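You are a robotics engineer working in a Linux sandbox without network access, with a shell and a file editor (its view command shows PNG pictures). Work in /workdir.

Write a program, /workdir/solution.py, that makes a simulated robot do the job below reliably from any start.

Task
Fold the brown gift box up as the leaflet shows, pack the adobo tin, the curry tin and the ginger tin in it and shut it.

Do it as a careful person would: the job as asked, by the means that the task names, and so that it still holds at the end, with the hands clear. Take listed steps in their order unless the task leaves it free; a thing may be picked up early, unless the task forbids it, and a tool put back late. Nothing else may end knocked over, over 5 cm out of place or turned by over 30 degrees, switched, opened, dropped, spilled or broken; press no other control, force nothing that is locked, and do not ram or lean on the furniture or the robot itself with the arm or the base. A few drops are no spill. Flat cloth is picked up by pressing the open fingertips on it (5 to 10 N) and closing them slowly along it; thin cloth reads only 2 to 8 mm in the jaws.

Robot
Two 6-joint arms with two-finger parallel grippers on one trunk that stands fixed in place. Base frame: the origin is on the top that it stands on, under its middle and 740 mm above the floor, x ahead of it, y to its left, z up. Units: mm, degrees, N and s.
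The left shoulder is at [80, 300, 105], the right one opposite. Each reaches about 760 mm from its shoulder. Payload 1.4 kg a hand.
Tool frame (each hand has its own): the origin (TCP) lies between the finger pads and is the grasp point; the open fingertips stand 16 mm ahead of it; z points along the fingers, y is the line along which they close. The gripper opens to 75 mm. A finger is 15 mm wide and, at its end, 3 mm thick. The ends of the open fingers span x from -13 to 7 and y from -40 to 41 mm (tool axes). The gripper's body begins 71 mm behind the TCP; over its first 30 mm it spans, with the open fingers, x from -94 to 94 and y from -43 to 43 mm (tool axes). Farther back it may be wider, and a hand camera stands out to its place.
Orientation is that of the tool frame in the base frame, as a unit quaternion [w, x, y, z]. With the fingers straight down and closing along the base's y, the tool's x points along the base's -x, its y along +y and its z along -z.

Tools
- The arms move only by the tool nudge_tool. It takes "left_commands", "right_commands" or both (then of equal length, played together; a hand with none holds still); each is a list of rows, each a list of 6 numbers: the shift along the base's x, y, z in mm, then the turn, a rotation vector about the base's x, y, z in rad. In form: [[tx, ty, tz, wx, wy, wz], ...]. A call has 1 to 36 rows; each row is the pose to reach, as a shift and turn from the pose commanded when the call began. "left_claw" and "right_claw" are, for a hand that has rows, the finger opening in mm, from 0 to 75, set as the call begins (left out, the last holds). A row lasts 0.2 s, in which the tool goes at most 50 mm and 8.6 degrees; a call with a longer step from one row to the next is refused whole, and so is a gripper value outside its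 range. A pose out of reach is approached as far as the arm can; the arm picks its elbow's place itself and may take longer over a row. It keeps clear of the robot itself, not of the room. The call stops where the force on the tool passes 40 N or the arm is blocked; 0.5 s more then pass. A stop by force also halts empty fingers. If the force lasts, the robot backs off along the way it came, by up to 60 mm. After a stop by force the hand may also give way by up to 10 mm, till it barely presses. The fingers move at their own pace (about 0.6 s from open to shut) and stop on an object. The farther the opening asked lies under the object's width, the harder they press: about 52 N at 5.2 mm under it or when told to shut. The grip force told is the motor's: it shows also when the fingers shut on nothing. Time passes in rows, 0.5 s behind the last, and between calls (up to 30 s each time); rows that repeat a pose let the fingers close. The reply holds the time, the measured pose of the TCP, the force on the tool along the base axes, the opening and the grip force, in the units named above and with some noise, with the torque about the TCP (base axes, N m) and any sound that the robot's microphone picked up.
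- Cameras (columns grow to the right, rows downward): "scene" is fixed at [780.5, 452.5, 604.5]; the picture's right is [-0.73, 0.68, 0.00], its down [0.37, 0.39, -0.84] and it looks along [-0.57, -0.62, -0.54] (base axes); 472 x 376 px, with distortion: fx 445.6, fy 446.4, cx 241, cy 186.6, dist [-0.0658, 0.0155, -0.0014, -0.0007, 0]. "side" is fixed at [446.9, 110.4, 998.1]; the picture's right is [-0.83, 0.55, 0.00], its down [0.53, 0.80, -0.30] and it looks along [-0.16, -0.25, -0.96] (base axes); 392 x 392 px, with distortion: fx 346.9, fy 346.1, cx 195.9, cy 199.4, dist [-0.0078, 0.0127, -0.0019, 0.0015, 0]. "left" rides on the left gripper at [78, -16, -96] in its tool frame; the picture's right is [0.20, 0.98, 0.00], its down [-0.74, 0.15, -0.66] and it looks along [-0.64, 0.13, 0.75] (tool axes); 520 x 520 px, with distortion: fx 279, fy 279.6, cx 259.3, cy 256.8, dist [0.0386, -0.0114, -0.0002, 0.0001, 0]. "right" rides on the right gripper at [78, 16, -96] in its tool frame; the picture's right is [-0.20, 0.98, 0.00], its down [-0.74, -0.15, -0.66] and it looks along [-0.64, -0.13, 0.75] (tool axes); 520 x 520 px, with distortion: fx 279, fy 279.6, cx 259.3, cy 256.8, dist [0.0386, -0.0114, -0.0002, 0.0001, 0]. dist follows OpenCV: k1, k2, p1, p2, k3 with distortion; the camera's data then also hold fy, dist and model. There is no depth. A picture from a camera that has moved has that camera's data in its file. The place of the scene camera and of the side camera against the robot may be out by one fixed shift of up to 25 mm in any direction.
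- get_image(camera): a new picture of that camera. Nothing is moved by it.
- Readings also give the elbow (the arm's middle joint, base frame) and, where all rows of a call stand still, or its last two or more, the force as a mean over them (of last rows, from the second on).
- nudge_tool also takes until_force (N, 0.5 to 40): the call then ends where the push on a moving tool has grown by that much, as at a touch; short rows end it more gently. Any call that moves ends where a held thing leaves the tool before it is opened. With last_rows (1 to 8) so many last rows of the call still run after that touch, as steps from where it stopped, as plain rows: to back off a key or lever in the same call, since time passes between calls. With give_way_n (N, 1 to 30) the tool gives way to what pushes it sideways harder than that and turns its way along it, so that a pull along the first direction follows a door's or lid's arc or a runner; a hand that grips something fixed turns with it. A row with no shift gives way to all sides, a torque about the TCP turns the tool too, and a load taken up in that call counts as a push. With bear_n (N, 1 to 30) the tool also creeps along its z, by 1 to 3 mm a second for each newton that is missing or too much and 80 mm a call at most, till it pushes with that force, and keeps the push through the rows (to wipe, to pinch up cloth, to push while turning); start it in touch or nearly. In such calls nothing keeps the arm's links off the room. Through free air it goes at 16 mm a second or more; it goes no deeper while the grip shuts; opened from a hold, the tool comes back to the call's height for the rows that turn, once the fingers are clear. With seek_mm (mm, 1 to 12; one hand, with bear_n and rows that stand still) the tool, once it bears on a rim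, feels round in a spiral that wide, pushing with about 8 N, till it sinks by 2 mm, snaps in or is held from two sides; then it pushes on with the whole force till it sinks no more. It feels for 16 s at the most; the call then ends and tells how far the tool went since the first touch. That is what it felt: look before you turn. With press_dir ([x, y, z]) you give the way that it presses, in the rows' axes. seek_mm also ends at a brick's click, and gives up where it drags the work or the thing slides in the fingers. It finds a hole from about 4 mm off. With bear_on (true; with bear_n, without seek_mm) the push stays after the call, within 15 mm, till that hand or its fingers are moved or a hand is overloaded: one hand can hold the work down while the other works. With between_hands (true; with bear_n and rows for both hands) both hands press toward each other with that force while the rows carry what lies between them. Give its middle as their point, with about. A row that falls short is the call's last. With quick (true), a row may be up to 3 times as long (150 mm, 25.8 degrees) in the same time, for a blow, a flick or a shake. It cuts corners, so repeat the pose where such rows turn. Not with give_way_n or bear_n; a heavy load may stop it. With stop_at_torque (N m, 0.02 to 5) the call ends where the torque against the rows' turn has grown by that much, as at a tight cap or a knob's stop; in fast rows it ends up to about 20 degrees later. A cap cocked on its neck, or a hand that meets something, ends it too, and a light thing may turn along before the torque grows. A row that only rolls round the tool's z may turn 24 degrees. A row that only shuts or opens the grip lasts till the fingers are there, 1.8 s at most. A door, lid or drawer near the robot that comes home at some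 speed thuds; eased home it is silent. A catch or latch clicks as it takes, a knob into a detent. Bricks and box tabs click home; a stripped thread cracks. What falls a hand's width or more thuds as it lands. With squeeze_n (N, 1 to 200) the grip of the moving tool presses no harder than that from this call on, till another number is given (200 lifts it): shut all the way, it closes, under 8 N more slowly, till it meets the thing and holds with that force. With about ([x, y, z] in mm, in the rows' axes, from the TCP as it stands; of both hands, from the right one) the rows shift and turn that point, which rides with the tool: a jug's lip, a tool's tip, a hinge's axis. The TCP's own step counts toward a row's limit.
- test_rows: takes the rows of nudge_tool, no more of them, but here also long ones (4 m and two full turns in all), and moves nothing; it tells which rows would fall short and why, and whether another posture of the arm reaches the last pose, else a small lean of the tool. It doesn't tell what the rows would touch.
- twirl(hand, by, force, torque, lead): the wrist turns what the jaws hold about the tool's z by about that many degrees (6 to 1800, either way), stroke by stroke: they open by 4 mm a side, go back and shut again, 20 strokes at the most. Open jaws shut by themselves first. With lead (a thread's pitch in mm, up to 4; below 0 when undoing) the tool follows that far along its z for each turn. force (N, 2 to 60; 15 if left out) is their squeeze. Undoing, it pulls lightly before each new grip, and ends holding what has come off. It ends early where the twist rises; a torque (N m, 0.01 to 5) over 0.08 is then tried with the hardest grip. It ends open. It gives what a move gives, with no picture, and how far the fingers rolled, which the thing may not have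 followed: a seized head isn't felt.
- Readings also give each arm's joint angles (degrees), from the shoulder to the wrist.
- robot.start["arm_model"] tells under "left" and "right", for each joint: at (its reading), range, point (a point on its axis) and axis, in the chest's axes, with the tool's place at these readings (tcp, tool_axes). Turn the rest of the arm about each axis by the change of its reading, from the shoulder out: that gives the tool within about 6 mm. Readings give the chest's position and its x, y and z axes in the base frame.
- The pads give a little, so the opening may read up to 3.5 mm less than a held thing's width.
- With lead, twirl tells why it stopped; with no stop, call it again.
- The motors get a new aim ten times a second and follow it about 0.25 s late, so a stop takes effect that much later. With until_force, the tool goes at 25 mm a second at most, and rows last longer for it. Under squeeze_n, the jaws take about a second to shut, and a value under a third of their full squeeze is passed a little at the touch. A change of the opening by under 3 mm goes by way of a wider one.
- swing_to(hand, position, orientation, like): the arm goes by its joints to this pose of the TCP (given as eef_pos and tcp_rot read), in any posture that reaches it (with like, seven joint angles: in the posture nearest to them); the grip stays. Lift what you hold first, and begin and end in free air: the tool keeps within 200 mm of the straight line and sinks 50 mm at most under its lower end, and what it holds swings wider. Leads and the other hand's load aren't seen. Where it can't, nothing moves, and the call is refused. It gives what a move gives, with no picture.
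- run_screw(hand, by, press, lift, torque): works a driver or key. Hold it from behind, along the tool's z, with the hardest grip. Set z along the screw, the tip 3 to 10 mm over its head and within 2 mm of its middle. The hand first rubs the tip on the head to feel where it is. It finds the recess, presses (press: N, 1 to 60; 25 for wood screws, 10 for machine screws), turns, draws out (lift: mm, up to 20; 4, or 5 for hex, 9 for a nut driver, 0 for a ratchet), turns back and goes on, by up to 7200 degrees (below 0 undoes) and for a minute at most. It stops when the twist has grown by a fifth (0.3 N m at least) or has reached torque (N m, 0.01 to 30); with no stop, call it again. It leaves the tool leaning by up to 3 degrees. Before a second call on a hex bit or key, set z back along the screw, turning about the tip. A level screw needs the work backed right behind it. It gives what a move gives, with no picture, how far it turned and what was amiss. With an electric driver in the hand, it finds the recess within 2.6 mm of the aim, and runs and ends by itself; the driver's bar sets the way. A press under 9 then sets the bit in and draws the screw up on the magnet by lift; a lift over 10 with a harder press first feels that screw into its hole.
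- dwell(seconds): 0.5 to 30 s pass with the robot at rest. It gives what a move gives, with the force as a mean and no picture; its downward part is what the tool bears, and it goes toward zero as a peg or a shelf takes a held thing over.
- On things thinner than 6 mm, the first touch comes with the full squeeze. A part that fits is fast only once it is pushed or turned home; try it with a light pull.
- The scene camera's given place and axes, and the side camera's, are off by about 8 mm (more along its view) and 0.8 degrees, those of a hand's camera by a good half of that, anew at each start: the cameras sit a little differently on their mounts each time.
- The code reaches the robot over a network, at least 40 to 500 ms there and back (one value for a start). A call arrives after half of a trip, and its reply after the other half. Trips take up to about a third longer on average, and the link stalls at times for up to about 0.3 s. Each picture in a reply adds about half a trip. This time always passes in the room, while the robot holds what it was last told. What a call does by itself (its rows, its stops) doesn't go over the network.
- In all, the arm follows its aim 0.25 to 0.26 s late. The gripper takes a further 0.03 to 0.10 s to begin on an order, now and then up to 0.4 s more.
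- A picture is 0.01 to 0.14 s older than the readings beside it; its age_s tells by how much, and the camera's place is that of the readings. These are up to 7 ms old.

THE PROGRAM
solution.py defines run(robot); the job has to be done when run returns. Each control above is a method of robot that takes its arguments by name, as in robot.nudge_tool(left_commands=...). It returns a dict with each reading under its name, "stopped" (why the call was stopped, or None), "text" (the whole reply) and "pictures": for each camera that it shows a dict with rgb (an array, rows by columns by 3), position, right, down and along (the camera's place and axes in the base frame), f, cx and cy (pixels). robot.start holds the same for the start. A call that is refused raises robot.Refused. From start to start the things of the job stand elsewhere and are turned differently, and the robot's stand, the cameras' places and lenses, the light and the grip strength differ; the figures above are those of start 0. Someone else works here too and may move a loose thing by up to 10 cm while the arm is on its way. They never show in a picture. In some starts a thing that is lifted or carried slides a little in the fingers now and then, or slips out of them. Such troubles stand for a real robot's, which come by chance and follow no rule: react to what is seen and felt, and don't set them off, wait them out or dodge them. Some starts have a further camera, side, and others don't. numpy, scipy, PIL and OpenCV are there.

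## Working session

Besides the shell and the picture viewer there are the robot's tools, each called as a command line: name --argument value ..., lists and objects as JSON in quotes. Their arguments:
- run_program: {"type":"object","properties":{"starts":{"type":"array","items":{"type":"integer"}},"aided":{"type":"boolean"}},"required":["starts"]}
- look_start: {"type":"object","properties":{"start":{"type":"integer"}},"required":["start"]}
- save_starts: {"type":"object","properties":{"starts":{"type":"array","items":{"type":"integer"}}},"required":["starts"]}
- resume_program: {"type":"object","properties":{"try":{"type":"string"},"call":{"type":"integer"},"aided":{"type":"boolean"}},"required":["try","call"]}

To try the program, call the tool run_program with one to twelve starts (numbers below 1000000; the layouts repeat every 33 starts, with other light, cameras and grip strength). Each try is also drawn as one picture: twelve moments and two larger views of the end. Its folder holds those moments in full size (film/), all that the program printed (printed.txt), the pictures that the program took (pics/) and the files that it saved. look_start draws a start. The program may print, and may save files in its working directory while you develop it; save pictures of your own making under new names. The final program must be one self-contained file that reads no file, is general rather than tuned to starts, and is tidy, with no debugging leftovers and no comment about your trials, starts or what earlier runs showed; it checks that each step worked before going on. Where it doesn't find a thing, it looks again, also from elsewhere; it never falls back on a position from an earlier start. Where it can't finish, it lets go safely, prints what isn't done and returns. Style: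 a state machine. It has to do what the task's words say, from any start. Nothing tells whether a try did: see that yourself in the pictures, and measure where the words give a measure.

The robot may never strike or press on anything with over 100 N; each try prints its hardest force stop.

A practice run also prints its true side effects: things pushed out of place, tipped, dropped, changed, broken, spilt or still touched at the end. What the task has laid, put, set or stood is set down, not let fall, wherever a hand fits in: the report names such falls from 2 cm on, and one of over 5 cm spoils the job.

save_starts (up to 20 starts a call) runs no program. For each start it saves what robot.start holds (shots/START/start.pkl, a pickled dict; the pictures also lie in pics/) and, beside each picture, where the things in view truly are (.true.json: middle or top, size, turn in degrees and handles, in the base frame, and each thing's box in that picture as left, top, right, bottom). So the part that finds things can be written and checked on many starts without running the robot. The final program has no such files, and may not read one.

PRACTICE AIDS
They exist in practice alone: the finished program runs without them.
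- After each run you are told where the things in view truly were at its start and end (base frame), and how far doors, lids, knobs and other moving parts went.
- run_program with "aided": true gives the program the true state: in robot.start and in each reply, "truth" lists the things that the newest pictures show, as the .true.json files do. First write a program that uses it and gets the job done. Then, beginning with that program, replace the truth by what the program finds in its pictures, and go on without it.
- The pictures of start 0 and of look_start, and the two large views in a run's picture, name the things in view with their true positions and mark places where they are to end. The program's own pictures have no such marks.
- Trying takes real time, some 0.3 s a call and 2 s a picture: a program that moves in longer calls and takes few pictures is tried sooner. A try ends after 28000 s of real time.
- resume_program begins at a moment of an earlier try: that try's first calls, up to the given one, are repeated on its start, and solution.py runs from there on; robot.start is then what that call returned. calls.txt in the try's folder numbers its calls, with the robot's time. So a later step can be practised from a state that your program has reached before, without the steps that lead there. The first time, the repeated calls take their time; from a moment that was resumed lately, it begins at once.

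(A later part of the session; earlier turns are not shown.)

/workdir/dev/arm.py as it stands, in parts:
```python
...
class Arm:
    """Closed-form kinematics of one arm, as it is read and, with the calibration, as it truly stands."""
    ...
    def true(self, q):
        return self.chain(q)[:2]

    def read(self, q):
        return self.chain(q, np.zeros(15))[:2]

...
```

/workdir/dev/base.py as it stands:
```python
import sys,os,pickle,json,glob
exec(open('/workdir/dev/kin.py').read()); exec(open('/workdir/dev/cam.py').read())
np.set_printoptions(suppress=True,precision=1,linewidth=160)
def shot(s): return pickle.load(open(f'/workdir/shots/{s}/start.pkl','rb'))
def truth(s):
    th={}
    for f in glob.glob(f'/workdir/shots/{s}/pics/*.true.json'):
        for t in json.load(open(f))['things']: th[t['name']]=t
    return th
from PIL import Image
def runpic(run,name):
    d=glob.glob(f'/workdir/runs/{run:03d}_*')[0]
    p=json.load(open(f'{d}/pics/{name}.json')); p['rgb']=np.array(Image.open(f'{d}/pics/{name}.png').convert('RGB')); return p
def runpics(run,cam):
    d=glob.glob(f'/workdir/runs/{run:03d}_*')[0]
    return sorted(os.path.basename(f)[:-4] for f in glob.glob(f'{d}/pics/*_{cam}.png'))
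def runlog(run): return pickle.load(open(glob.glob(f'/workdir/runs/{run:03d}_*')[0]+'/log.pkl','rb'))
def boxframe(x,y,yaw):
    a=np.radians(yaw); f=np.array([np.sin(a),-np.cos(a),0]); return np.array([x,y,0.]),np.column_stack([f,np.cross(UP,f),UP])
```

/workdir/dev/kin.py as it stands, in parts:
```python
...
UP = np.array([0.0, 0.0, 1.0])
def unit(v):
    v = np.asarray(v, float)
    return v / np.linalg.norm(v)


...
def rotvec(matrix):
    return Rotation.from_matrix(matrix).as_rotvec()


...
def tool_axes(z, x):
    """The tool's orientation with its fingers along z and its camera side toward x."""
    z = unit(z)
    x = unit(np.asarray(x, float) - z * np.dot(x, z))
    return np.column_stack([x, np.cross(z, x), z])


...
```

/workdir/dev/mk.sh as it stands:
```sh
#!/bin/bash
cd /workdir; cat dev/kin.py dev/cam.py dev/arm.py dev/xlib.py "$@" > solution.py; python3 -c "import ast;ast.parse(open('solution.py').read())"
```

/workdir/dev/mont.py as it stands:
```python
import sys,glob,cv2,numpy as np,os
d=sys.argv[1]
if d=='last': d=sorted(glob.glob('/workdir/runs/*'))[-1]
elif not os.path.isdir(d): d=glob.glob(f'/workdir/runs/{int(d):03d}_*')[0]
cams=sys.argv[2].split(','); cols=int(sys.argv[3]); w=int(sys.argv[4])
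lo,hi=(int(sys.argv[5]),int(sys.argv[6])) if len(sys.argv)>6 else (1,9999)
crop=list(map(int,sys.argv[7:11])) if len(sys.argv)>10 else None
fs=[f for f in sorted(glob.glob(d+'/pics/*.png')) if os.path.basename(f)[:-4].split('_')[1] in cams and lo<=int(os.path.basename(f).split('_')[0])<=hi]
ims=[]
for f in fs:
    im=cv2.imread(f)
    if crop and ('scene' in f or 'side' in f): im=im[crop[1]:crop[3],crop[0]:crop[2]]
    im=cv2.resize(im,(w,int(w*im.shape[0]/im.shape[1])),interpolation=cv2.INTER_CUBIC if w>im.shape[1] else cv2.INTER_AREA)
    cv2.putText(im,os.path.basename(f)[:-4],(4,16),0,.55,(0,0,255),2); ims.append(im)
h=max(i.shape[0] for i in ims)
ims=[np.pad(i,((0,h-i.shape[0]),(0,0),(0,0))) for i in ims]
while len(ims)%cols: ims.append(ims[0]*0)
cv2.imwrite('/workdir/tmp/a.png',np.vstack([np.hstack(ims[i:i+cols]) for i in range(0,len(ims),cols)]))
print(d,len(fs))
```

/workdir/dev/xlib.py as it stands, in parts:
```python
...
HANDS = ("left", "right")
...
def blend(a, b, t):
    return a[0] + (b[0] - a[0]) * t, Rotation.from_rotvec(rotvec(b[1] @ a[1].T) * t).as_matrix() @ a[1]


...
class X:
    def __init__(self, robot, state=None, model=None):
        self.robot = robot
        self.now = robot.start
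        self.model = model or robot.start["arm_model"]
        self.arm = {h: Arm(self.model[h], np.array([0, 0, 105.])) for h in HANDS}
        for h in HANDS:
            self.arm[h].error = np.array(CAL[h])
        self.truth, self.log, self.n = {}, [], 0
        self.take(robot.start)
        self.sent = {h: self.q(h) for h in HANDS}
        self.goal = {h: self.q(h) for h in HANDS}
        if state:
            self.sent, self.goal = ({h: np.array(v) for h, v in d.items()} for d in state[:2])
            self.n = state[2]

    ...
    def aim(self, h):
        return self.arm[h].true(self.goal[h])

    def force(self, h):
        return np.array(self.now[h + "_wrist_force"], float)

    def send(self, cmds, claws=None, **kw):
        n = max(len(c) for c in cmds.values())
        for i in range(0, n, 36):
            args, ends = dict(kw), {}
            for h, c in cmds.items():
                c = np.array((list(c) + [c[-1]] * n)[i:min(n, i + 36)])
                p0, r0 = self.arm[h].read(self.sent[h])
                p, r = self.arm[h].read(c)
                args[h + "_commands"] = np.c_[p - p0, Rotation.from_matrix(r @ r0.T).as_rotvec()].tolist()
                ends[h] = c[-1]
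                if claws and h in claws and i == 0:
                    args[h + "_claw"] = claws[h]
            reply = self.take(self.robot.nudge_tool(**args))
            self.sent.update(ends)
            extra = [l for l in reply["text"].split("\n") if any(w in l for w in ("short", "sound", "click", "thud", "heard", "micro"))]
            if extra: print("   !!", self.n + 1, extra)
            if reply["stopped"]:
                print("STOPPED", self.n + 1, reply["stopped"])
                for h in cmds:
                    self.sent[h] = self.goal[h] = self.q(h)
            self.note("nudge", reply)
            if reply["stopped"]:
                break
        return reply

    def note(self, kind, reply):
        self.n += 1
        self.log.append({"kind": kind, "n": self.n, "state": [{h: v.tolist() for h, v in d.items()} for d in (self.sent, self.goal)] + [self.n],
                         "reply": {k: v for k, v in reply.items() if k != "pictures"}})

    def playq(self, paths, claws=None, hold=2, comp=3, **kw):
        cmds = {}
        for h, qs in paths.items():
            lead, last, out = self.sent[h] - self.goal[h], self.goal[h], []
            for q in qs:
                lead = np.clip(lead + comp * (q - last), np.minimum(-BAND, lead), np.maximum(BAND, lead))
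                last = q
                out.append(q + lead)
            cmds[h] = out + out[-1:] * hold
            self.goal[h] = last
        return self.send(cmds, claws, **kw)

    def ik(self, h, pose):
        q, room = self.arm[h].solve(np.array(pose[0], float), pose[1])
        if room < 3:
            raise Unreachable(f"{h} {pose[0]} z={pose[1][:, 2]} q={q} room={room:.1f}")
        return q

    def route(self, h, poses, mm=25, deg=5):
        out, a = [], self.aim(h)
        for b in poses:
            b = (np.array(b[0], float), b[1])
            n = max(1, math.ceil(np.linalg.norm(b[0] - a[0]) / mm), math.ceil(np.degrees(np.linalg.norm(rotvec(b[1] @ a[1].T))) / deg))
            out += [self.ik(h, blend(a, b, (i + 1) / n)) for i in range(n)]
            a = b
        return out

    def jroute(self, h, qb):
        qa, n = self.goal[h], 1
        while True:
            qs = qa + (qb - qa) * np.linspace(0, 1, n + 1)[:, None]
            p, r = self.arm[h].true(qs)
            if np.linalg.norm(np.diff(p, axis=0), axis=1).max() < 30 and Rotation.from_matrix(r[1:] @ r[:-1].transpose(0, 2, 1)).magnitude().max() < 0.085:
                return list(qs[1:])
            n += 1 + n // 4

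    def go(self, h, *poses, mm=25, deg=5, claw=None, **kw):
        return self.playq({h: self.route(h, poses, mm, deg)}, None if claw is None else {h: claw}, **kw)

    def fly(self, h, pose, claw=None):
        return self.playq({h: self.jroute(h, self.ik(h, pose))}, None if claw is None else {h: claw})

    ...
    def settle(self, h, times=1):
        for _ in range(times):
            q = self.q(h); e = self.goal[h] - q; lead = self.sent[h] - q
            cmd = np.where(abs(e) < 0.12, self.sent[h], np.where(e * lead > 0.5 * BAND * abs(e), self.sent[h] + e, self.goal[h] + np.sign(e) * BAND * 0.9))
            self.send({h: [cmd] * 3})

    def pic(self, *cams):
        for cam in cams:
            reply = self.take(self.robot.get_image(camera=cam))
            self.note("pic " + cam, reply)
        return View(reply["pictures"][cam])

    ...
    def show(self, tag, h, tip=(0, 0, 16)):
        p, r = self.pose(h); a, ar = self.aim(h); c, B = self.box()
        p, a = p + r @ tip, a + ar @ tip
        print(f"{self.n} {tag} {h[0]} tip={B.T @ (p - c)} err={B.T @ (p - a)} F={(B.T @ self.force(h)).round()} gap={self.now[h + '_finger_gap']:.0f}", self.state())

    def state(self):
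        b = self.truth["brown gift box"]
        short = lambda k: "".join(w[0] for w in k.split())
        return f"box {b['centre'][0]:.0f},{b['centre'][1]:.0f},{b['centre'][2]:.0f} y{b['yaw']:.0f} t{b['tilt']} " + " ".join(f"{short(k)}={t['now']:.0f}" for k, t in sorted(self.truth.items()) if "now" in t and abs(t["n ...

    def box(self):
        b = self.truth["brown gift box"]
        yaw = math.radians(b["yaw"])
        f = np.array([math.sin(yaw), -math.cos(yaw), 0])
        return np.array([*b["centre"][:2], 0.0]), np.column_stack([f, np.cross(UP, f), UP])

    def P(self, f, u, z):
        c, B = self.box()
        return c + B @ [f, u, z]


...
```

run_program --starts '[24]' --aided true

```text
start 24: the program ran to its end; ended at 55 s after 37 calls; force stops 0; side effects: gift box is still touched; picture: runs/014_start24/film.png
truly, at the start (base frame, mm): brown gift box middle [325.0, 6.0, 2.0], turned 112.0 degrees; adobo tin middle [277.0, 308.0, 17.0], turned 20.0 degrees; brown gift box inside top [321.0, 4.0, 3.0], turned 112.0 degrees; curry tin middle [234.0, 385.0, 17.0], turned 29.0 degrees; ginger tin middle [192.0, 462.0, 17.0], turned 38.0 degrees; brown gift box left inner wall middle [401.0, -187.0, 2.0], turned to 0.0 degrees (shut 90.0, open 0.0); brown gift box left wall top middle [388.0, -154.0, 2.0], turned to 0.0 degrees (shut 90.0, open 0.0); brown gift box left outer wall middle [375.0, -121.0, 2.0], turned to 0.0 degrees (shut 90.0, open 0.0); brown gift box left back ear middle [284.0, -149.0, 2.0], turned to 0.0 degrees (shut 90.0, open 0.0); brown gift box left front ear middle [461.0, -79.0, 2.0], turned to -0.0 degrees (shut 90.0, open 0.0); white tin board middle [234.0, 385.0, 4.0], turned 29.0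 degrees; brown gift box left lid wing middle [189.0, -173.0, 2.0], turned to 0.0 degrees (shut 90.0, open 0.0); brown gift box back wall middle [235.0, -30.0, 2.0], turned to -0.0 degrees (shut 90.0, open 0.0); brown gift box front wall middle [414.0, 41.0, 2.0], turned to 0.0 degrees (shut 90.0, open 0.0); brown gift box lid middle [147.0, -65.0, 2.0], turned to -0.0 degrees (shut 90.0, open 0.0); brown gift box tuck flap middle [62.0, -99.0, 2.0], turned to -0.0 degrees (shut 90.0, open 0.0)
truly, at the end (base frame, mm): brown gift box middle [352.0, -70.0, 2.0], turned 105.0 degrees; adobo tin middle [277.0, 308.0, 17.0], turned 20.0 degrees; brown gift box inside top [348.0, -71.0, 3.0], turned 105.0 degrees; curry tin middle [234.0, 385.0, 17.0], turned 29.0 degrees; ginger tin middle [192.0, 462.0, 17.0], turned 38.0 degrees; brown gift box left outer wall middle [387.0, -202.0, 2.0], turned to 0.0 degrees (shut 90.0, open 0.0); brown gift box left wall top middle [397.0, -236.0, 2.0], turned to -0.0 degrees (shut 90.0, open 0.0); brown gift box left front ear middle [477.0, -170.0, 2.0], turned to 0.1 degrees (shut 90.0, open 0.0); brown gift box left back ear middle [293.0, -219.0, 2.0], turned to 0.0 degrees (shut 90.0, open 0.0); brown gift box front wall middle [445.0, -45.0, 2.0], turned to 0.1 degrees (shut 90.0, open 0.0); brown gift box left inner wall middle [406.0, -270.0, 2.0], turned to -0.0 degrees (shut 90.0, open 0.0); brown gift box back wall middle [258.0, -95.0, 2.0], turned to 0.0 degrees (shut 90.0, open 0.0); brown gift box right lid wing middle [136.0, -8.0, 2.0], turned to 0.1 degrees (shut 90.0, open 0.0); brown gift box right back ear middle [226.0, 29.0, 2.0], turned to 0.2 degrees (shut 90.0, open 0.0); brown gift box left lid wing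 middle [196.0, -233.0, 2.0], turned to 0.0 degrees (shut 90.0, open 0.0); brown gift box right outer wall middle [316.0, 61.0, 2.0], turned to -0.0 degrees (shut 90.0, open 0.0)
truly, parts that move: brown gift box left inner wall turns from 90 (shut) to 0 (open) degrees: 0 at the start, 0 to 0 on the way, -0 at the end; brown gift box left wall top turns from 90 (shut) to 0 (open) degrees: 0 at the start, 0 to 0 on the way, -0 at the end; brown gift box left outer wall turns from 90 (shut) to 0 (open) degrees: 0 at the start, 0 to 0 on the way, 0 at the end; brown gift box left back ear turns from 90 (shut) to 0 (open) degrees: 0 at the start, 0 to 0 on the way, 0 at the end; brown gift box left front ear turns from 90 (shut) to 0 (open) degrees: -0 at the start, -0 to 0.1 on the way, 0.1 at the end; brown gift box left lid wing turns from 90 (shut) to 0 (open) degrees: 0 at the start, 0 to 0 on the way, 0 at the end; brown gift box back wall turns from 90 (shut) to 0 (open) degrees: -0 at the start, -0 to -0 on the way, 0 at the end; brown gift box front wall turns from 90 (shut) to 0 (open) degrees: 0 at the start, 0 to 0.1 on the way, 0.1 at the end
4 press r tip=[ -2.1 -17.7   4.7] err=[-2.1  2.3 12.7] F=[ 4.  0. 10.] gap=0 box 325,6,2 y112 t0 
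6 dragged r tip=[ -0.2 -33.4   5.3] err=[ 6.6 19.  13.3] F=[3. 4. 6.] gap=0 box 336,-21,2 y110 t0 
11 press r tip=[ -0.8 -16.4   4.1] err=[-0.8  3.6 12.1] F=[ 5.  0. 11.] gap=0 box 336,-22,2 y110 t0 
13 dragged r tip=[  2.2 -36.4   4.8] err=[ 5.7 19.1 12.8] F=[4. 3. 7.] gap=0 box 344,-47,2 y108 t0 
18 press r tip=[ 61.4 -17.3   5.6] err=[0.5 3.  7.6] F=[ 6. -1. 10.] gap=0 box 344,-47,2 y108 t0 
20 dragged r tip=[ 62.3 -40.4   6.4] err=[ 3.2 14.3  8.4] F=[6. 4. 4.] gap=0 box 352,-70,2 y105 t0 
   !! 28 ["left hand out of reach, approached as far as the arm can: row 2 (row 2: the arm would meet the robot's body; short by 24.0 mm and 0.0 degrees)"]
   !! 29 ["left hand out of reach, approached as far as the arm can: row 1 (row 1: the arm would meet the robot's body; short by 40.0 mm and 2.0 degrees)"]
   !! 30 ["left hand out of reach, approached as far as the arm can: row 2 (row 2: the arm would meet the robot's body; short by 5.0 mm and 0.0 degrees)"]
33 in l tip=[-218.5   92.5   81.9] err=[-13.5 -35.5  80.9] F=[ 1.  6. -3.] gap=0 box 352,-70,2 y105 t0 
35 quick l tip=[-213.3   85.3  140.9] err=[-8.3 -9.7 95.9] F=[-0. -4.  3.] gap=0 box 352,-70,2 y105 t0 
37   off l tip=[-215.3  160.3  146.5] err=[-10.3  -9.7  96.5] F=[ 0. -4.  2.] gap=0 box 352,-70,2 y105 t0
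```

```bash
cd /workdir
cat > dev/e10.py <<'EOF'

TIP = np.array([0, 0, 16.])
FOOT = {"left": np.array([60, 300, 0.]), "right": np.array([60, -300, 0.])}
def radial(h, p): return unit((p - FOOT[h]) * [1, 1, 0])
def hold(x, h, f, u, lean=0.4, depth=20):
    p = x.P(f, u, 0); rad = radial(h, p); R = tool_axes(-UP + lean * rad, -rad); p = p - R @ TIP
    x.fly(h, (p + UP * 90, R), claw=0); x.go(h, (p + UP * 15, R)); x.go(h, (p - UP * depth, R), mm=8)

def main(x):
    c, B = x.box(); f, u = B[:, 0], B[:, 1]
    hold(x, "left", -20, 80)
    U = -60
    def T(a, z, tilt, b=U):
        t = math.radians(tilt)
        Rr = tool_axes(-f * math.sin(t) - UP * math.cos(t), -u - 0.0 * f)
        return x.P(a, b, z) - Rr @ TIP, Rr
    def S(tag): x.pic("right"); x.show(tag, "right")
    x.fly("right", T(140, 60, -20), claw=0)
    x.go("right", T(140, 12, -20)); x.settle("right")
    x.go("right", T(140, -2, -20), mm=3)
    x.go("right", T(108, 0, -20), mm=5); S("in")
    x.go("right", T(108, 15, -20), T(98, 32, -18), T(80, 45, -15), T(60, 48, -12), mm=15); S("quick")
    x.go("right", T(50, 40, -10), mm=8); S("more")
    x.go("right", T(140, 50, -22), mm=15); S("  off")
EOF
dev/mk.sh dev/e10.py
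```

```text
(no output)
```

run_program --starts '[24]' --aided true

```text
start 24: the program ran to its end; ended at 30 s after 15 calls; force stops 0; side effects: gift box is still touched; picture: runs/015_start24/film.png
truly, at the start (base frame, mm): brown gift box middle [325.0, 6.0, 2.0], turned 112.0 degrees; adobo tin middle [277.0, 308.0, 17.0], turned 20.0 degrees; brown gift box inside top [321.0, 4.0, 3.0], turned 112.0 degrees; curry tin middle [234.0, 385.0, 17.0], turned 29.0 degrees; ginger tin middle [192.0, 462.0, 17.0], turned 38.0 degrees; brown gift box left inner wall middle [401.0, -187.0, 2.0], turned to 0.0 degrees (shut 90.0, open 0.0); brown gift box left wall top middle [388.0, -154.0, 2.0], turned to 0.0 degrees (shut 90.0, open 0.0); brown gift box left outer wall middle [375.0, -121.0, 2.0], turned to 0.0 degrees (shut 90.0, open 0.0); brown gift box left back ear middle [284.0, -149.0, 2.0], turned to 0.0 degrees (shut 90.0, open 0.0); brown gift box left front ear middle [461.0, -79.0, 2.0], turned to -0.0 degrees (shut 90.0, open 0.0); white tin board middle [234.0, 385.0, 4.0], turned 29.0 degrees; brown gift box left lid wing middle [189.0, -173.0, 2.0], turned to 0.0 degrees (shut 90.0, open 0.0); brown gift box back wall middle [235.0, -30.0, 2.0], turned to -0.0 degrees (shut 90.0, open 0.0); brown gift box front wall middle [414.0, 41.0, 2.0], turned to 0.0 degrees (shut 90.0, open 0.0); brown gift box lid middle [147.0, -65.0, 2.0], turned to -0.0 degrees (shut 90.0, open 0.0); brown gift box tuck flap middle [62.0, -99.0, 2.0], turned to -0.0 degrees (shut 90.0, open 0.0)
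truly, at the end (base frame, mm): brown gift box middle [324.0, 4.0, 2.0], turned 111.0 degrees; adobo tin middle [277.0, 308.0, 17.0], turned 20.0 degrees; brown gift box inside top [321.0, 2.0, 3.0], turned 111.0 degrees; curry tin middle [234.0, 385.0, 17.0], turned 29.0 degrees; ginger tin middle [192.0, 462.0, 17.0], turned 38.0 degrees; brown gift box right outer wall middle [276.0, 131.0, 2.0], turned to 0.0 degrees (shut 90.0, open 0.0); brown gift box right back ear middle [190.0, 90.0, 2.0], turned to 0.0 degrees (shut 90.0, open 0.0); brown gift box right wall top middle [263.0, 164.0, 2.0], turned to -0.0 degrees (shut 90.0, open 0.0); brown gift box front wall middle [414.0, 38.0, 2.0], turned to 0.0 degrees (shut 90.0, open 0.0); brown gift box left front ear middle [459.0, -83.0, 2.0], turned to -0.0 degrees (shut 90.0, open 0.0); brown gift box back wall middle [234.0, -31.0, 2.0], turned to 0.0 degrees (shut 90.0, open 0.0); brown gift box right inner wall middle [251.0, 197.0, 2.0], turned to -0.0 degrees (shut 90.0, open 0.0); brown gift box right front ear middle [368.0, 158.0, 2.0], turned to 0.0 degrees (shut 90.0, open 0.0); brown gift box right lid wing middle [103.0, 44.0, 2.0], turned to 0.0 degrees (shut 90.0, open 0.0); brown gift box left outer wall middle [373.0, -124.0, 2.0], turned to 0.1 degrees (shut 90.0, open 0.0); brown gift box lid middle [145.0, -64.0, 2.0], turned to -0.0 degrees (shut 90.0, open 0.0)
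truly, parts that move: brown gift box left inner wall turns from 90 (shut) to 0 (open) degrees: 0 at the start, 0 to 0 on the way, -0 at the end; brown gift box left wall top turns from 90 (shut) to 0 (open) degrees: 0 at the start, 0 to 0 on the way, -0 at the end; brown gift box left outer wall turns from 90 (shut) to 0 (open) degrees: 0 at the start, 0 to 0.1 on the way, 0.1 at the end; brown gift box left back ear turns from 90 (shut) to 0 (open) degrees: 0 at the start, 0 to 0 on the way, 0 at the end; brown gift box left front ear turns from 90 (shut) to 0 (open) degrees: -0 at the start, -0 to -0 on the way, -0 at the end; brown gift box left lid wing turns from 90 (shut) to 0 (open) degrees: 0 at the start, 0 to 0 on the way, 0 at the end; brown gift box back wall turns from 90 (shut) to 0 (open) degrees: -0 at the start, -0 to -0 on the way, 0 at the end; brown gift box front wall turns from 90 (shut) to 0 (open) degrees: 0 at the start, 0 to 0 on the way, 0 at the end
9 in r tip=[131.6 -58.2   5.8] err=[21.3 -0.6  5.8] F=[ 8.  1. -0.] gap=0 box 324,4,2 y111 t0 
   !! 10 ['right hand out of reach, approached as far as the arm can: row 7 (row 7: the arm would meet the other arm; short by 6.0 mm and 1.0 degrees)']
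11 quick r tip=[ 74.4 -59.9  43.9] err=[14.4  0.1 -4.1] F=[ 5.  1. -1.] gap=0 box 324,4,2 y111 t0 
13 more r tip=[ 65.7 -58.6  40.6] err=[15.7  1.4  0.6] F=[5. 2. 1.] gap=0 box 324,4,2 y111 t0 
15   off r tip=[157.8 -59.4  51.1] err=[17.8  0.6  1.1] F=[-5. -3. -1.] gap=0 box 324,4,2 y111 t0
```

```bash
cd /workdir && cat > tmp/stiff.py <<'EOF'
exec(open('dev/base.py').read()); exec(open('dev/arm.py').read())
np.set_printoptions(precision=2)
rows={h:[] for h in('left','right')}
for run in (9,10,11,12,13,14,15):
    try: L=runlog(run)
    except Exception as e: print(run,e); continue
    for e in L['log']:
        r=e['reply']
        if e['kind']!='nudge' or 'state' not in e: continue
        if 'short' in r['text']: break
        for h in rows:
            a=Arm(L['model'][h],np.array([0,0,105.])); q=np.array(r[h+'_joint angles'])[Arm.JOINTS]
            p,R=a.read(q); J=[]
            for i in range(6):
                d=np.zeros(6); d[i]=.01; p2,R2=a.read(q+d); J.append(np.r_[(p2-p)/1000,rotvec(R2@R.T)]/np.radians(.01))
            tau=np.array(J)@np.r_[r[h+'_wrist_force'],r[h+'_wrist_torque']]
            rows[h].append(np.r_[np.radians(q-np.array(e['state'][0][h])),tau])
for h in rows:
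    A=np.array(rows[h]); print(h,len(A))
    for i in range(6):
        k,b=np.polyfit(A[:,i],A[:,6+i],1); print(i,round(k,1),round(b,2),'res',np.std(A[:,6+i]-k*A[:,i]-b).round(2),'range deg',np.degrees(A[:,i]).min().round(1),np.degrees(A[:,i]).max().round(1))
EOF
python3 tmp/stiff.py
```

```text
left 138
0 43.4 0.03 res 0.21 range deg -0.4 0.3
1 77.3 -0.46 res 0.53 range deg -5.1 1.1
2 81.1 -0.13 res 0.27 range deg -3.3 0.0
3 7.2 -0.23 res 0.29 range deg 0.0 6.7
4 12.3 0.02 res 0.09 range deg -0.7 0.4
5 5.0 0.01 res 0.05 range deg -0.8 1.1
right 138
0 64.4 -0.01 res 0.32 range deg -2.4 1.3
1 51.8 -0.39 res 1.18 range deg -4.3 1.9
2 74.7 -0.22 res 0.64 range deg -2.9 2.0
3 -7.1 -0.08 res 0.62 range deg -3.8 6.0
4 11.0 0.01 res 0.19 range deg -4.3 9.9
5 9.2 0.02 res 0.07 range deg -2.1 2.1
```

```bash
cd /workdir && sed -i 's/for run in (9,10,11,12,13,14,15)/for run in (12,13,14,15)/' tmp/stiff.py && cat >> tmp/stiff.py <<'EOF'
A=np.array(rows['right']); print(np.c_[np.degrees(A[:,:6]),A[:,6:]][-30:].round(1))
EOF
python3 tmp/stiff.py
```

```text
left 52
0 13.1 -0.04 res 0.17 range deg -0.4 0.0
1 76.4 -0.28 res 0.49 range deg -4.6 1.1
2 83.2 -0.06 res 0.25 range deg -3.3 0.0
3 5.7 -0.13 res 0.32 range deg 0.0 6.6
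4 14.6 0.0 res 0.09 range deg -0.2 0.4
5 -1.2 -0.02 res 0.05 range deg -0.8 1.1
right 52
0 61.7 -0.01 res 0.27 range deg -0.9 1.3
1 59.6 -0.52 res 1.41 range deg -4.3 1.9
2 84.7 -0.04 res 0.68 range deg -2.9 1.3
3 -1.7 -0.14 res 0.72 range deg -3.8 6.0
4 12.2 0.01 res 0.16 range deg -4.3 1.4
5 8.4 0.03 res 0.09 range deg -1.3 2.1
[[ 1.3 -1.6 -2.  -0.1 -4.3  2.1  1.2 -3.4 -3.7 -0.6 -0.8  0.4]
 [ 0.1  1.2  0.8 -0.5 -0.6  0.6  0.3  0.4  0.  -0.3 -0.2  0.1]
 [-0.2 -1.1 -0.9  0.7  0.5 -0.9  0.  -0.5 -0.3  0.1  0.  -0. ]
 [-0.1 -1.1 -0.6  0.6  0.5 -0.7 -0.3 -0.7 -0.5 -0.   0.1 -0.1]
 [-0.1 -2.1 -2.1  3.1  0.5 -0.7 -0.6 -3.9 -3.2 -0.6 -0.1  0.1]
 [ 0.9 -0.6 -1.4 -0.5 -3.5  1.1  1.  -2.3 -2.5 -0.9 -0.8  0.3]
 [ 0.2  1.3  0.7 -0.5 -0.6  0.4  0.1  0.6  0.4 -0.1 -0.   0.1]
 [-0.3 -1.   1.1 -0.6 -0.4 -0.8  0.3  0.9  2.1  1.4  0.1 -0.2]
 [-0.3 -0.9 -0.7  0.4 -0.4 -0.7 -0.3 -0.5 -0.6 -0.3  0.1 -0. ]
 [-0.3 -2.  -2.1  2.7 -0.4 -0.7 -0.6 -4.4 -3.8 -0.7 -0.2  0.1]
 [ 0.9 -0.2 -1.9  0.4 -3.8  1.5  0.7 -2.7 -2.9 -0.9 -0.7  0.3]
 [ 0.2  1.2  0.9 -0.5 -0.6  0.7  0.3  0.7  0.6  0.  -0.   0. ]
 [-0.5 -1.3  1.3 -1.1 -0.6 -0.5  0.2  1.5  2.4  1.7  0.1 -0.3]
 [-0.4 -0.6 -1.4  1.  -0.5 -0.5 -0.3 -0.5 -0.3  0.   0.  -0.1]
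 [-0.5 -1.1 -2.3  2.3 -0.5 -0.5 -1.2 -4.3 -3.6 -1.1  0.1  0.1]
 [ 0.9  0.7 -2.   1.  -2.6  1.   0.8 -1.9 -2.6 -1.4 -0.5  0.3]
 [ 0.3  1.6  0.6 -0.7 -0.3  0.5  0.2  0.5 -0.2 -0.6 -0.1  0.1]
 [ 0.3  1.6 -0.6  0.5 -0.3  0.7  0.1 -0.6 -2.  -1.4 -0.1  0.1]
 [ 0.2 -1.2 -0.4  0.3 -0.3  0.4 -0.1 -0.6 -0.3  0.2 -0.   0. ]
 [ 0.  -3.3 -2.7  4.2 -0.3  0.2  0.1 -5.9 -4.7 -0.3 -0.4  0.1]
 [ 0.  -3.4 -2.6  4.  -0.4  0.2 -0.2 -5.6 -4.3 -0.2 -0.3  0.1]
 [ 0.  -3.4 -2.6  4.  -0.4  0.2  0.  -5.6 -4.1  0.1 -0.3  0.1]
 [ 0.   0.   0.1 -0.1  0.   0.   0.   0.2 -0.  -0.1 -0.   0. ]
 [ 0.   0.   0.1 -0.1  0.   0.   0.   0.2  0.1 -0.1 -0.  -0. ]
 [ 0.   0.   0.1 -0.1  0.   0.   0.2 -0.3 -0.2 -0.  -0.1  0. ]
 [-0.3 -1.3  1.   1.1 -0.7  0.9 -0.6  1.2  2.6  2.1  0.1  0.4]
 [-0.3 -1.  -0.8  1.  -0.6  0.5 -0.  -1.1 -1.  -0.4  0.  -0. ]
 [-0.3 -1.  -0.8  0.9  0.6  0.5 -0.3 -0.9 -0.6 -0.1  0.2 -0. ]
 [-0.2 -1.1 -1.3  1.3  0.4  0.7  0.1 -1.  -0.8 -0.2  0.1 -0.1]
 [-0.9  1.4 -1.  -3.8  1.  -1.2 -0.8 -0.5 -2.3 -1.8  0.2 -0.4]]
```

```bash
cd /workdir
python3 - <<'EOF'
import re
s=open('/workdir/dev/xlib.py').read()
s=s.replace('''        self.goal = {h: self.q(h) for h in HANDS}
        if state:''','''        self.goal = {h: self.q(h) for h in HANDS}
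        self.lead = {h: np.zeros(6) for h in HANDS}
        self.push = {h: np.zeros(3) for h in HANDS}
        if state:''')
s=s.replace('''self.sent, self.goal = ({h: np.array(v) for h, v in d.items()} for d in state[:2])
            self.n = state[2]''','''self.sent, self.goal, self.lead, self.push = ({h: np.array(v) for h, v in d.items()} for d in state[:4])
            self.n = state[4]''')
s=s.replace("for d in (self.sent, self.goal)]","for d in (self.sent, self.goal, self.lead, self.push)]")
s=s.replace('''                    self.sent[h] = self.goal[h] = self.q(h)
''','''                    self.sent[h] = self.goal[h] = self.q(h); self.lead[h] = np.zeros(6); self.push[h] = np.zeros(3)
''')
a=s.index("    def playq("); b=s.index("    def ik(")
s=s[:a]+'''    def bend(self, h, q, force):
        if not np.any(force):
            return np.zeros(6)
        p, r = self.arm[h].true(q + np.vstack([np.zeros(6), np.eye(6) * 0.01]))
        tip = p + r @ TIP
        return np.degrees((tip[1:] - tip[0]) / 1000 / math.radians(0.01) @ force / KP)

    def playq(self, paths, claws=None, hold=2, comp=3, **kw):
        cmds = {}
        for h, qs in paths.items():
            lead, last, out = self.lead[h], self.goal[h] + self.bend(h, self.goal[h], self.push[h]), []
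            for q in qs:
                self.goal[h], self.push[h] = q[:6], (q[6:] if len(q) > 6 else self.push[h])
                q = self.goal[h] + self.bend(h, self.goal[h], self.push[h])
                lead = np.clip(lead + comp * (q - last), np.minimum(-BAND, lead), np.maximum(BAND, lead))
                last = q
                out.append(q + lead)
            cmds[h] = out + out[-1:] * hold
            self.lead[h] = lead
        return self.send(cmds, claws, **kw)

'''+s[b:]
a=s.index("    def route("); b=s.index("    def jroute(")
s=s[:a]+'''    def route(self, h, poses, mm=25, deg=5):
        out, a, fa = [], self.aim(h), self.push[h]
        for b in poses:
            fb = np.array(b[2], float) if len(b) > 2 else np.zeros(3)
            b = (np.array(b[0], float), b[1])
            n = max(1, math.ceil(np.linalg.norm(b[0] - a[0]) / mm), math.ceil(np.degrees(np.linalg.norm(rotvec(b[1] @ a[1].T))) / deg), math.ceil(np.linalg.norm(fb - fa) / 2))
            out += [np.r_[self.ik(h, blend(a, b, (i + 1) / n)), fa + (fb - fa) * (i + 1) / n] for i in range(n)]
            a, fa = b, fb
        return out

'''+s[b:]
s=s.replace('''            self.send({h: [cmd] * 3})''','''            self.lead[h] = cmd - self.goal[h]
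            self.send({h: [cmd] * 3})''')
s=s.replace('''BAND = ''','''TIP = np.array([0, 0, 16.])
KP = np.array([80, 80, 80, 10, 10, 10.])
FOOT = {"left": np.array([60, 300, 0.]), "right": np.array([60, -300, 0.])}
def radial(h, p): return unit((p - FOOT[h]) * [1, 1, 0])
BAND = ''',1)
s=s.replace('''print("   !!", self.n + 1, extra)''','''print("   !!", self.n + 1, [e[-110:] for e in extra])''')
s=s.replace('''F={(B.T @ self.force(h)).round()} gap''','''rot={np.degrees(B.T @ rotvec(r @ ar.T)).round()} gap''')
s+='''

def hold(x, h, f, u, lean=0.4, force=15, toward=None):
    p = x.P(f, u, 3); rad = radial(h, p); R = tool_axes(-UP + lean * (rad if toward is None else toward), -rad); p = p - R @ TIP
    x.fly(h, (p + UP * 90, R), claw=0); x.go(h, (p + UP * 12, R)); x.go(h, (p, R), (p, R, -UP * force), mm=6)
'''
open('/workdir/dev/xlib.py','w').write(s)
EOF
cat > dev/e10.py <<'EOF'

def main(x):
    c, B = x.box(); f, u = B[:, 0], B[:, 1]
    hold(x, "left", -20, 125, toward=-u)
    U = -60
    def T(ang, tilt, F=(0, 0, 0), r=64.5, b=U, dz=0):
        t = math.radians(tilt); a = math.radians(ang)
        Rr = tool_axes(-f * math.sin(t) - UP * math.cos(t), -u - 0.0 * f)
        return x.P(64 + r * math.cos(a), b, r * math.sin(a) + dz) - Rr @ TIP, Rr, B @ F
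    def S(tag): x.pic("right"); x.show(tag, "right")
    x.fly("right", T(0, -20, r=76, dz=60), claw=0)
    x.go("right", T(0, -20, r=76, dz=12)); x.settle("right")
    x.go("right", T(0, -20, r=76), T(0, -20, (0, 0, -3), r=76), mm=4); S("down")
    x.go("right", T(0, -20, (-7, 0, -3), r=68), mm=5); S("in")
    x.go("right", *[T(a, -20 + a / 8, (-5 * math.cos(math.radians(a)), 0, -5 * math.sin(math.radians(a)) + 1), r=68) for a in (15, 30, 45, 60)], mm=20); S("quick")
    x.go("right", T(100, -10, r=40), mm=8); S("more")
    x.go("right", T(30, -22, r=90), mm=15); S("  off")
EOF
dev/mk.sh dev/e10.py
```

```text
(no output)
```

run_program --starts '[24]' --aided true

```text
start 24: the program ran to its end; ended at 32 s after 16 calls; force stops 0; side effects: gift box right side is still touched; picture: runs/016_start24/film.png
truly, at the start (base frame, mm): brown gift box middle [325.0, 6.0, 2.0], turned 112.0 degrees; adobo tin middle [277.0, 308.0, 17.0], turned 20.0 degrees; brown gift box inside top [321.0, 4.0, 3.0], turned 112.0 degrees; curry tin middle [234.0, 385.0, 17.0], turned 29.0 degrees; ginger tin middle [192.0, 462.0, 17.0], turned 38.0 degrees; brown gift box left inner wall middle [401.0, -187.0, 2.0], turned to 0.0 degrees (shut 90.0, open 0.0); brown gift box left wall top middle [388.0, -154.0, 2.0], turned to 0.0 degrees (shut 90.0, open 0.0); brown gift box left outer wall middle [375.0, -121.0, 2.0], turned to 0.0 degrees (shut 90.0, open 0.0); brown gift box left back ear middle [284.0, -149.0, 2.0], turned to 0.0 degrees (shut 90.0, open 0.0); brown gift box left front ear middle [461.0, -79.0, 2.0], turned to -0.0 degrees (shut 90.0, open 0.0); white tin board middle [234.0, 385.0, 4.0], turned 29.0 degrees; brown gift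 box left lid wing middle [189.0, -173.0, 2.0], turned to 0.0 degrees (shut 90.0, open 0.0); brown gift box back wall middle [235.0, -30.0, 2.0], turned to -0.0 degrees (shut 90.0, open 0.0); brown gift box front wall middle [414.0, 41.0, 2.0], turned to 0.0 degrees (shut 90.0, open 0.0); brown gift box lid middle [147.0, -65.0, 2.0], turned to -0.0 degrees (shut 90.0, open 0.0); brown gift box tuck flap middle [62.0, -99.0, 2.0], turned to -0.0 degrees (shut 90.0, open 0.0)
truly, at the end (base frame, mm): brown gift box middle [319.0, 2.0, 2.0], turned 109.0 degrees; adobo tin middle [277.0, 308.0, 17.0], turned 20.0 degrees; brown gift box inside top [315.0, 1.0, 3.0], turned 109.0 degrees; curry tin middle [234.0, 385.0, 17.0], turned 29.0 degrees; ginger tin middle [192.0, 462.0, 17.0], turned 38.0 degrees; brown gift box right outer wall middle [274.0, 131.0, 2.0], turned to -0.0 degrees (shut 90.0, open 0.0); brown gift box right wall top middle [262.0, 165.0, 2.0], turned to 0.4 degrees (shut 90.0, open 0.0); brown gift box right back ear middle [187.0, 92.0, 2.0], turned to 0.8 degrees (shut 90.0, open 0.0); brown gift box right inner wall middle [250.0, 198.0, 2.0], turned to -0.0 degrees (shut 90.0, open 0.0); brown gift box front wall middle [410.0, 34.0, 2.0], turned to 1.0 degrees (shut 90.0, open 0.0); brown gift box left front ear middle [452.0, -87.0, 2.0], turned to -0.0 degrees (shut 90.0, open 0.0); brown gift box right front ear middle [366.0, 155.0, 2.0], turned to 0.7 degrees (shut 90.0, open 0.0); brown gift box back wall middle [228.0, -30.0, 2.0], turned to 0.0 degrees (shut 90.0, open 0.0); brown gift box left outer wall middle [364.0, -126.0, 2.0], turned to -0.0 degrees (shut 90.0, open 0.0); brown gift box right lid wing middle [99.0, 48.0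, 2.0], turned to 0.7 degrees (shut 90.0, open 0.0); brown gift box left wall top middle [376.0, -160.0, 2.0], turned to 0.0 degrees (shut 90.0, open 0.0)
truly, parts that move: brown gift box left inner wall turns from 90 (shut) to 0 (open) degrees: 0 at the start, 0 to 0 on the way, 0 at the end; brown gift box left wall top turns from 90 (shut) to 0 (open) degrees: 0 at the start, 0 to 0 on the way, 0 at the end; brown gift box left outer wall turns from 90 (shut) to 0 (open) degrees: 0 at the start, 0 to 0 on the way, -0 at the end; brown gift box left back ear turns from 90 (shut) to 0 (open) degrees: 0 at the start, 0 to 0 on the way, 0 at the end; brown gift box left front ear turns from 90 (shut) to 0 (open) degrees: -0 at the start, -0 to -0 on the way, -0 at the end; brown gift box left lid wing turns from 90 (shut) to 0 (open) degrees: 0 at the start, 0 to 0 on the way, 0 at the end; brown gift box back wall turns from 90 (shut) to 0 (open) degrees: -0 at the start, -0 to -0 on the way, 0 at the end; brown gift box front wall turns from 90 (shut) to 0 (open) degrees: 0 at the start, 0 to 1 on the way, 1 at the end
8 down r tip=[138. -59.  -1.] err=[-2.  1. -1.] rot=[0. 0. 0.] gap=0 box 325,6,2 y112 t0 
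10 in r tip=[135.1 -58.5  -1.3] err=[ 3.1  1.5 -1.3] rot=[ 1. -1.  0.] gap=0 box 325,6,2 y112 t0 
12 quick r tip=[ 81.7 -56.4  38.5] err=[-26.2  -3.4 -20.4] rot=[-1.  7. -1.] gap=0 box 319,2,2 y109 t0 fw=1 rbe=1 rfe=1 rlw=1
14 more r tip=[ 56.9 -60.9  34.7] err=[-0.1 -0.9 -4.7] rot=[-0.  1. -0.] gap=0 box 319,2,2 y109 t0 fw=1 rbe=1 rfe=1 rlw=1
16   off r tip=[141.6 -61.7  43.6] err=[-0.3 -1.7 -1.4] rot=[-0.  0.  0.] gap=0 box 319,2,2 y109 t0 fw=1 rbe=1 rfe=1 rlw=1
```

```bash
cd /workdir && python3 dev/mont.py last right 4 400
```

```text
/workdir/runs/016_start24 5
```

View /workdir/tmp/a.png

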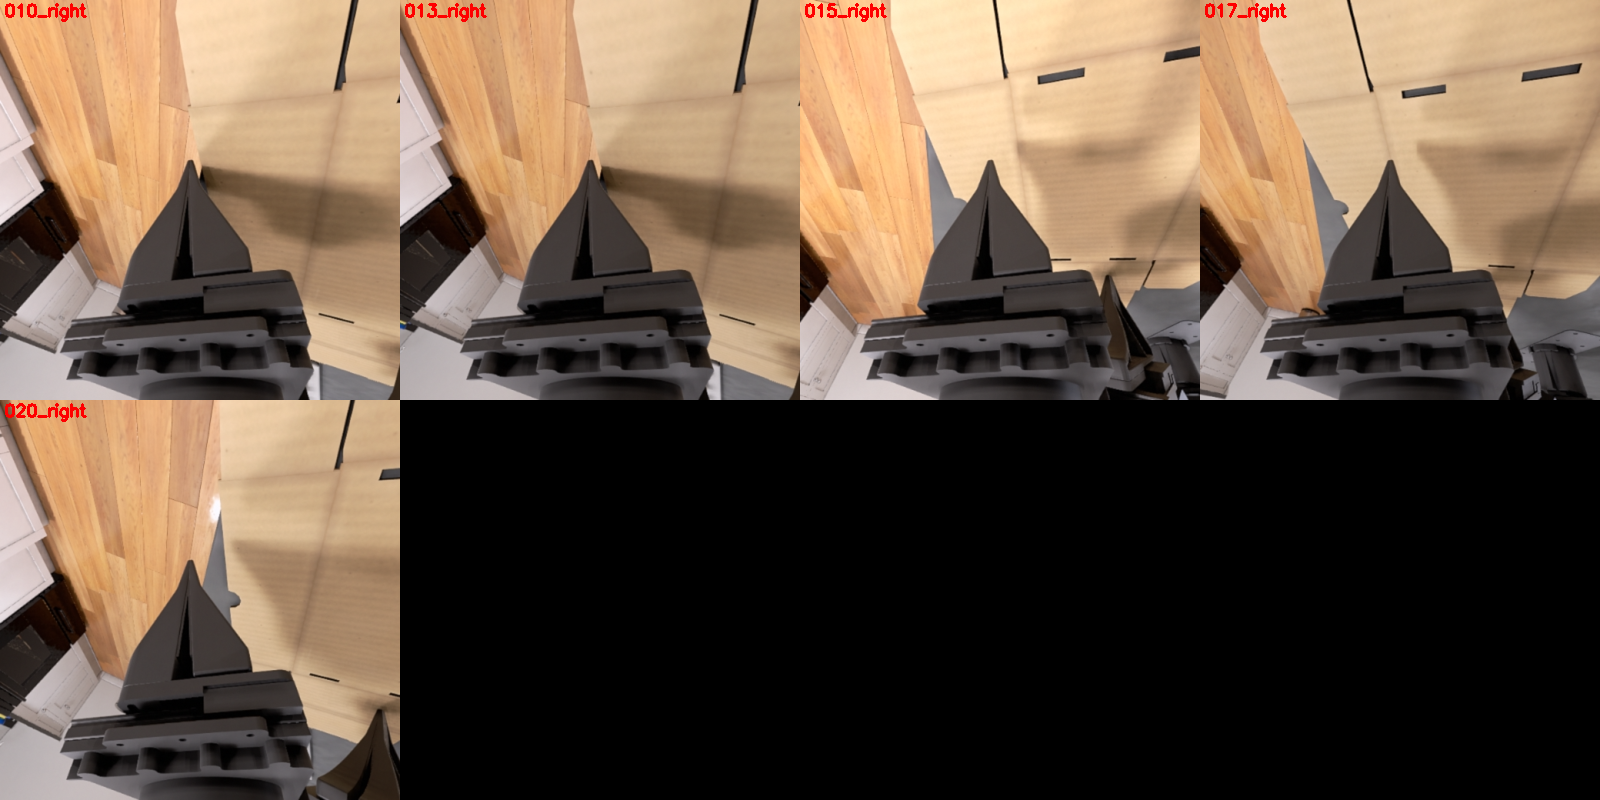

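```bash
cd /workdir && cat > dev/e10.py <<'EOF'

def main(x):
    c, B = x.box(); f, u = B[:, 0], B[:, 1]
    hold(x, "right", 0, -80, toward=u, force=18)
    U = 60; h = "left"
    def T(ang, tilt, F=(0, 0, 0), r=64.5, b=U, dz=0):
        t = math.radians(tilt); a = math.radians(ang)
        Rr = tool_axes(-f * math.sin(t) - UP * math.cos(t) - 0.3 * u, u)
        return x.P(64 + r * math.cos(a), b, r * math.sin(a) + dz) - Rr @ TIP, Rr, B @ F
    def S(tag): x.pic(h); x.show(tag, h)
    x.fly(h, T(0, 0, r=76, dz=60), claw=0)
    x.go(h, T(0, 0, r=76, dz=12)); x.settle(h)
    x.go(h, T(0, 0, r=76), T(0, 0, (0, 0, -3), r=76), mm=4); S("down")
    x.go(h, T(0, 0, (-7, 0, -3), r=68), mm=5); S("in")
    x.go(h, *[T(a, 0, (-4 * math.cos(math.radians(a)), 0, -4 * math.sin(math.radians(a)) + 1), r=68) for a in (15, 30, 45, 60)], mm=20); S("quick")
    x.go(h, T(100, 0, r=40), mm=8); S("more")
    x.go(h, T(30, -10, r=90), mm=15); S("  off")
EOF
dev/mk.sh dev/e10.py
```

```text
(no output)
```

run_program --starts '[24]' --aided true

```text
start 24: the program ran to its end; ended at 29 s after 16 calls; force stops 0; side effects: gift box is still touched; picture: runs/017_start24/film.png
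truly, at the start (base frame, mm): brown gift box middle [325.0, 6.0, 2.0], turned 112.0 degrees; adobo tin middle [277.0, 308.0, 17.0], turned 20.0 degrees; brown gift box inside top [321.0, 4.0, 3.0], turned 112.0 degrees; curry tin middle [234.0, 385.0, 17.0], turned 29.0 degrees; ginger tin middle [192.0, 462.0, 17.0], turned 38.0 degrees; brown gift box left inner wall middle [401.0, -187.0, 2.0], turned to 0.0 degrees (shut 90.0, open 0.0); brown gift box left wall top middle [388.0, -154.0, 2.0], turned to 0.0 degrees (shut 90.0, open 0.0); brown gift box left outer wall middle [375.0, -121.0, 2.0], turned to 0.0 degrees (shut 90.0, open 0.0); brown gift box left back ear middle [284.0, -149.0, 2.0], turned to 0.0 degrees (shut 90.0, open 0.0); brown gift box left front ear middle [461.0, -79.0, 2.0], turned to -0.0 degrees (shut 90.0, open 0.0); white tin board middle [234.0, 385.0, 4.0], turned 29.0 degrees; brown gift box left lid wing middle [189.0, -173.0, 2.0], turned to 0.0 degrees (shut 90.0, open 0.0); brown gift box back wall middle [235.0, -30.0, 2.0], turned to -0.0 degrees (shut 90.0, open 0.0); brown gift box front wall middle [414.0, 41.0, 2.0], turned to 0.0 degrees (shut 90.0, open 0.0); brown gift box lid middle [147.0, -65.0, 2.0], turned to -0.0 degrees (shut 90.0, open 0.0); brown gift box tuck flap middle [62.0, -99.0, 2.0], turned to -0.0 degrees (shut 90.0, open 0.0)
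truly, at the end (base frame, mm): brown gift box middle [320.0, 5.0, 2.0], turned 114.0 degrees; adobo tin middle [277.0, 308.0, 17.0], turned 20.0 degrees; brown gift box inside top [316.0, 4.0, 3.0], turned 114.0 degrees; curry tin middle [234.0, 385.0, 17.0], turned 29.0 degrees; ginger tin middle [192.0, 462.0, 17.0], turned 38.0 degrees; brown gift box left outer wall middle [376.0, -119.0, 2.0], turned to 0.0 degrees (shut 90.0, open 0.0); brown gift box left wall top middle [390.0, -152.0, 2.0], turned to -0.0 degrees (shut 90.0, open 0.0); brown gift box front wall middle [408.0, 45.0, 2.0], turned to 0.4 degrees (shut 90.0, open 0.0); brown gift box right front ear middle [354.0, 162.0, 2.0], turned to 0.0 degrees (shut 90.0, open 0.0); brown gift box left back ear middle [286.0, -151.0, 2.0], turned to 0.0 degrees (shut 90.0, open 0.0); brown gift box left front ear middle [459.0, -73.0, 2.0], turned to 0.0 degrees (shut 90.0, open 0.0); brown gift box left inner wall middle [405.0, -184.0, 2.0], turned to -0.0 degrees (shut 90.0, open 0.0); brown gift box back wall middle [232.0, -34.0, 2.0], turned to 0.0 degrees (shut 90.0, open 0.0); brown gift box right outer wall middle [264.0, 129.0, 2.0], turned to 0.1 degrees (shut 90.0, open 0.0); brown gift box right wall top middle [250.0, 162.0, 2.0], turned to -0.0 degrees (shut 90.0, open 0.0); brown gift box left lid wing middle [192.0, -180.0, 2.0], turned to 0.0 degrees (shut 90.0, open 0.0)
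truly, parts that move: brown gift box left inner wall turns from 90 (shut) to 0 (open) degrees: 0 at the start, 0 to 0 on the way, -0 at the end; brown gift box left wall top turns from 90 (shut) to 0 (open) degrees: 0 at the start, 0 to 0 on the way, -0 at the end; brown gift box left outer wall turns from 90 (shut) to 0 (open) degrees: 0 at the start, 0 to 0 on the way, 0 at the end; brown gift box left back ear turns from 90 (shut) to 0 (open) degrees: 0 at the start, 0 to 0 on the way, 0 at the end; brown gift box left front ear turns from 90 (shut) to 0 (open) degrees: -0 at the start, -0 to -0 on the way, 0 at the end; brown gift box left lid wing turns from 90 (shut) to 0 (open) degrees: 0 at the start, 0 to 0 on the way, 0 at the end; brown gift box back wall turns from 90 (shut) to 0 (open) degrees: -0 at the start, -0 to -0 on the way, 0 at the end; brown gift box front wall turns from 90 (shut) to 0 (open) degrees: 0 at the start, 0 to 0.4 on the way, 0.4 at the end
8 down l tip=[140.6  60.4   1.3] err=[0.6 0.4 1.3] rot=[ 0. -0. -0.] gap=0 box 325,6,2 y112 t0 
10 in l tip=[126.6  58.7   1.7] err=[-5.4 -1.3  1.7] rot=[-0.  1. -0.] gap=0 box 325,6,2 y112 t0 
12 quick l tip=[89.7 63.7 50.9] err=[-15.3   8.3  -8. ] rot=[ 2.  3. -0.] gap=0 box 320,5,2 y114 t0 
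14 more l tip=[57.5 60.8 38.1] err=[ 0.5  0.8 -1.3] rot=[0. 0. 0.] gap=0 box 320,5,2 y114 t0 
16   off l tip=[142.   61.6  41.9] err=[ 0.1  1.6 -3.1] rot=[ 1.  0. -0.] gap=0 box 320,5,2 y114 t0
```

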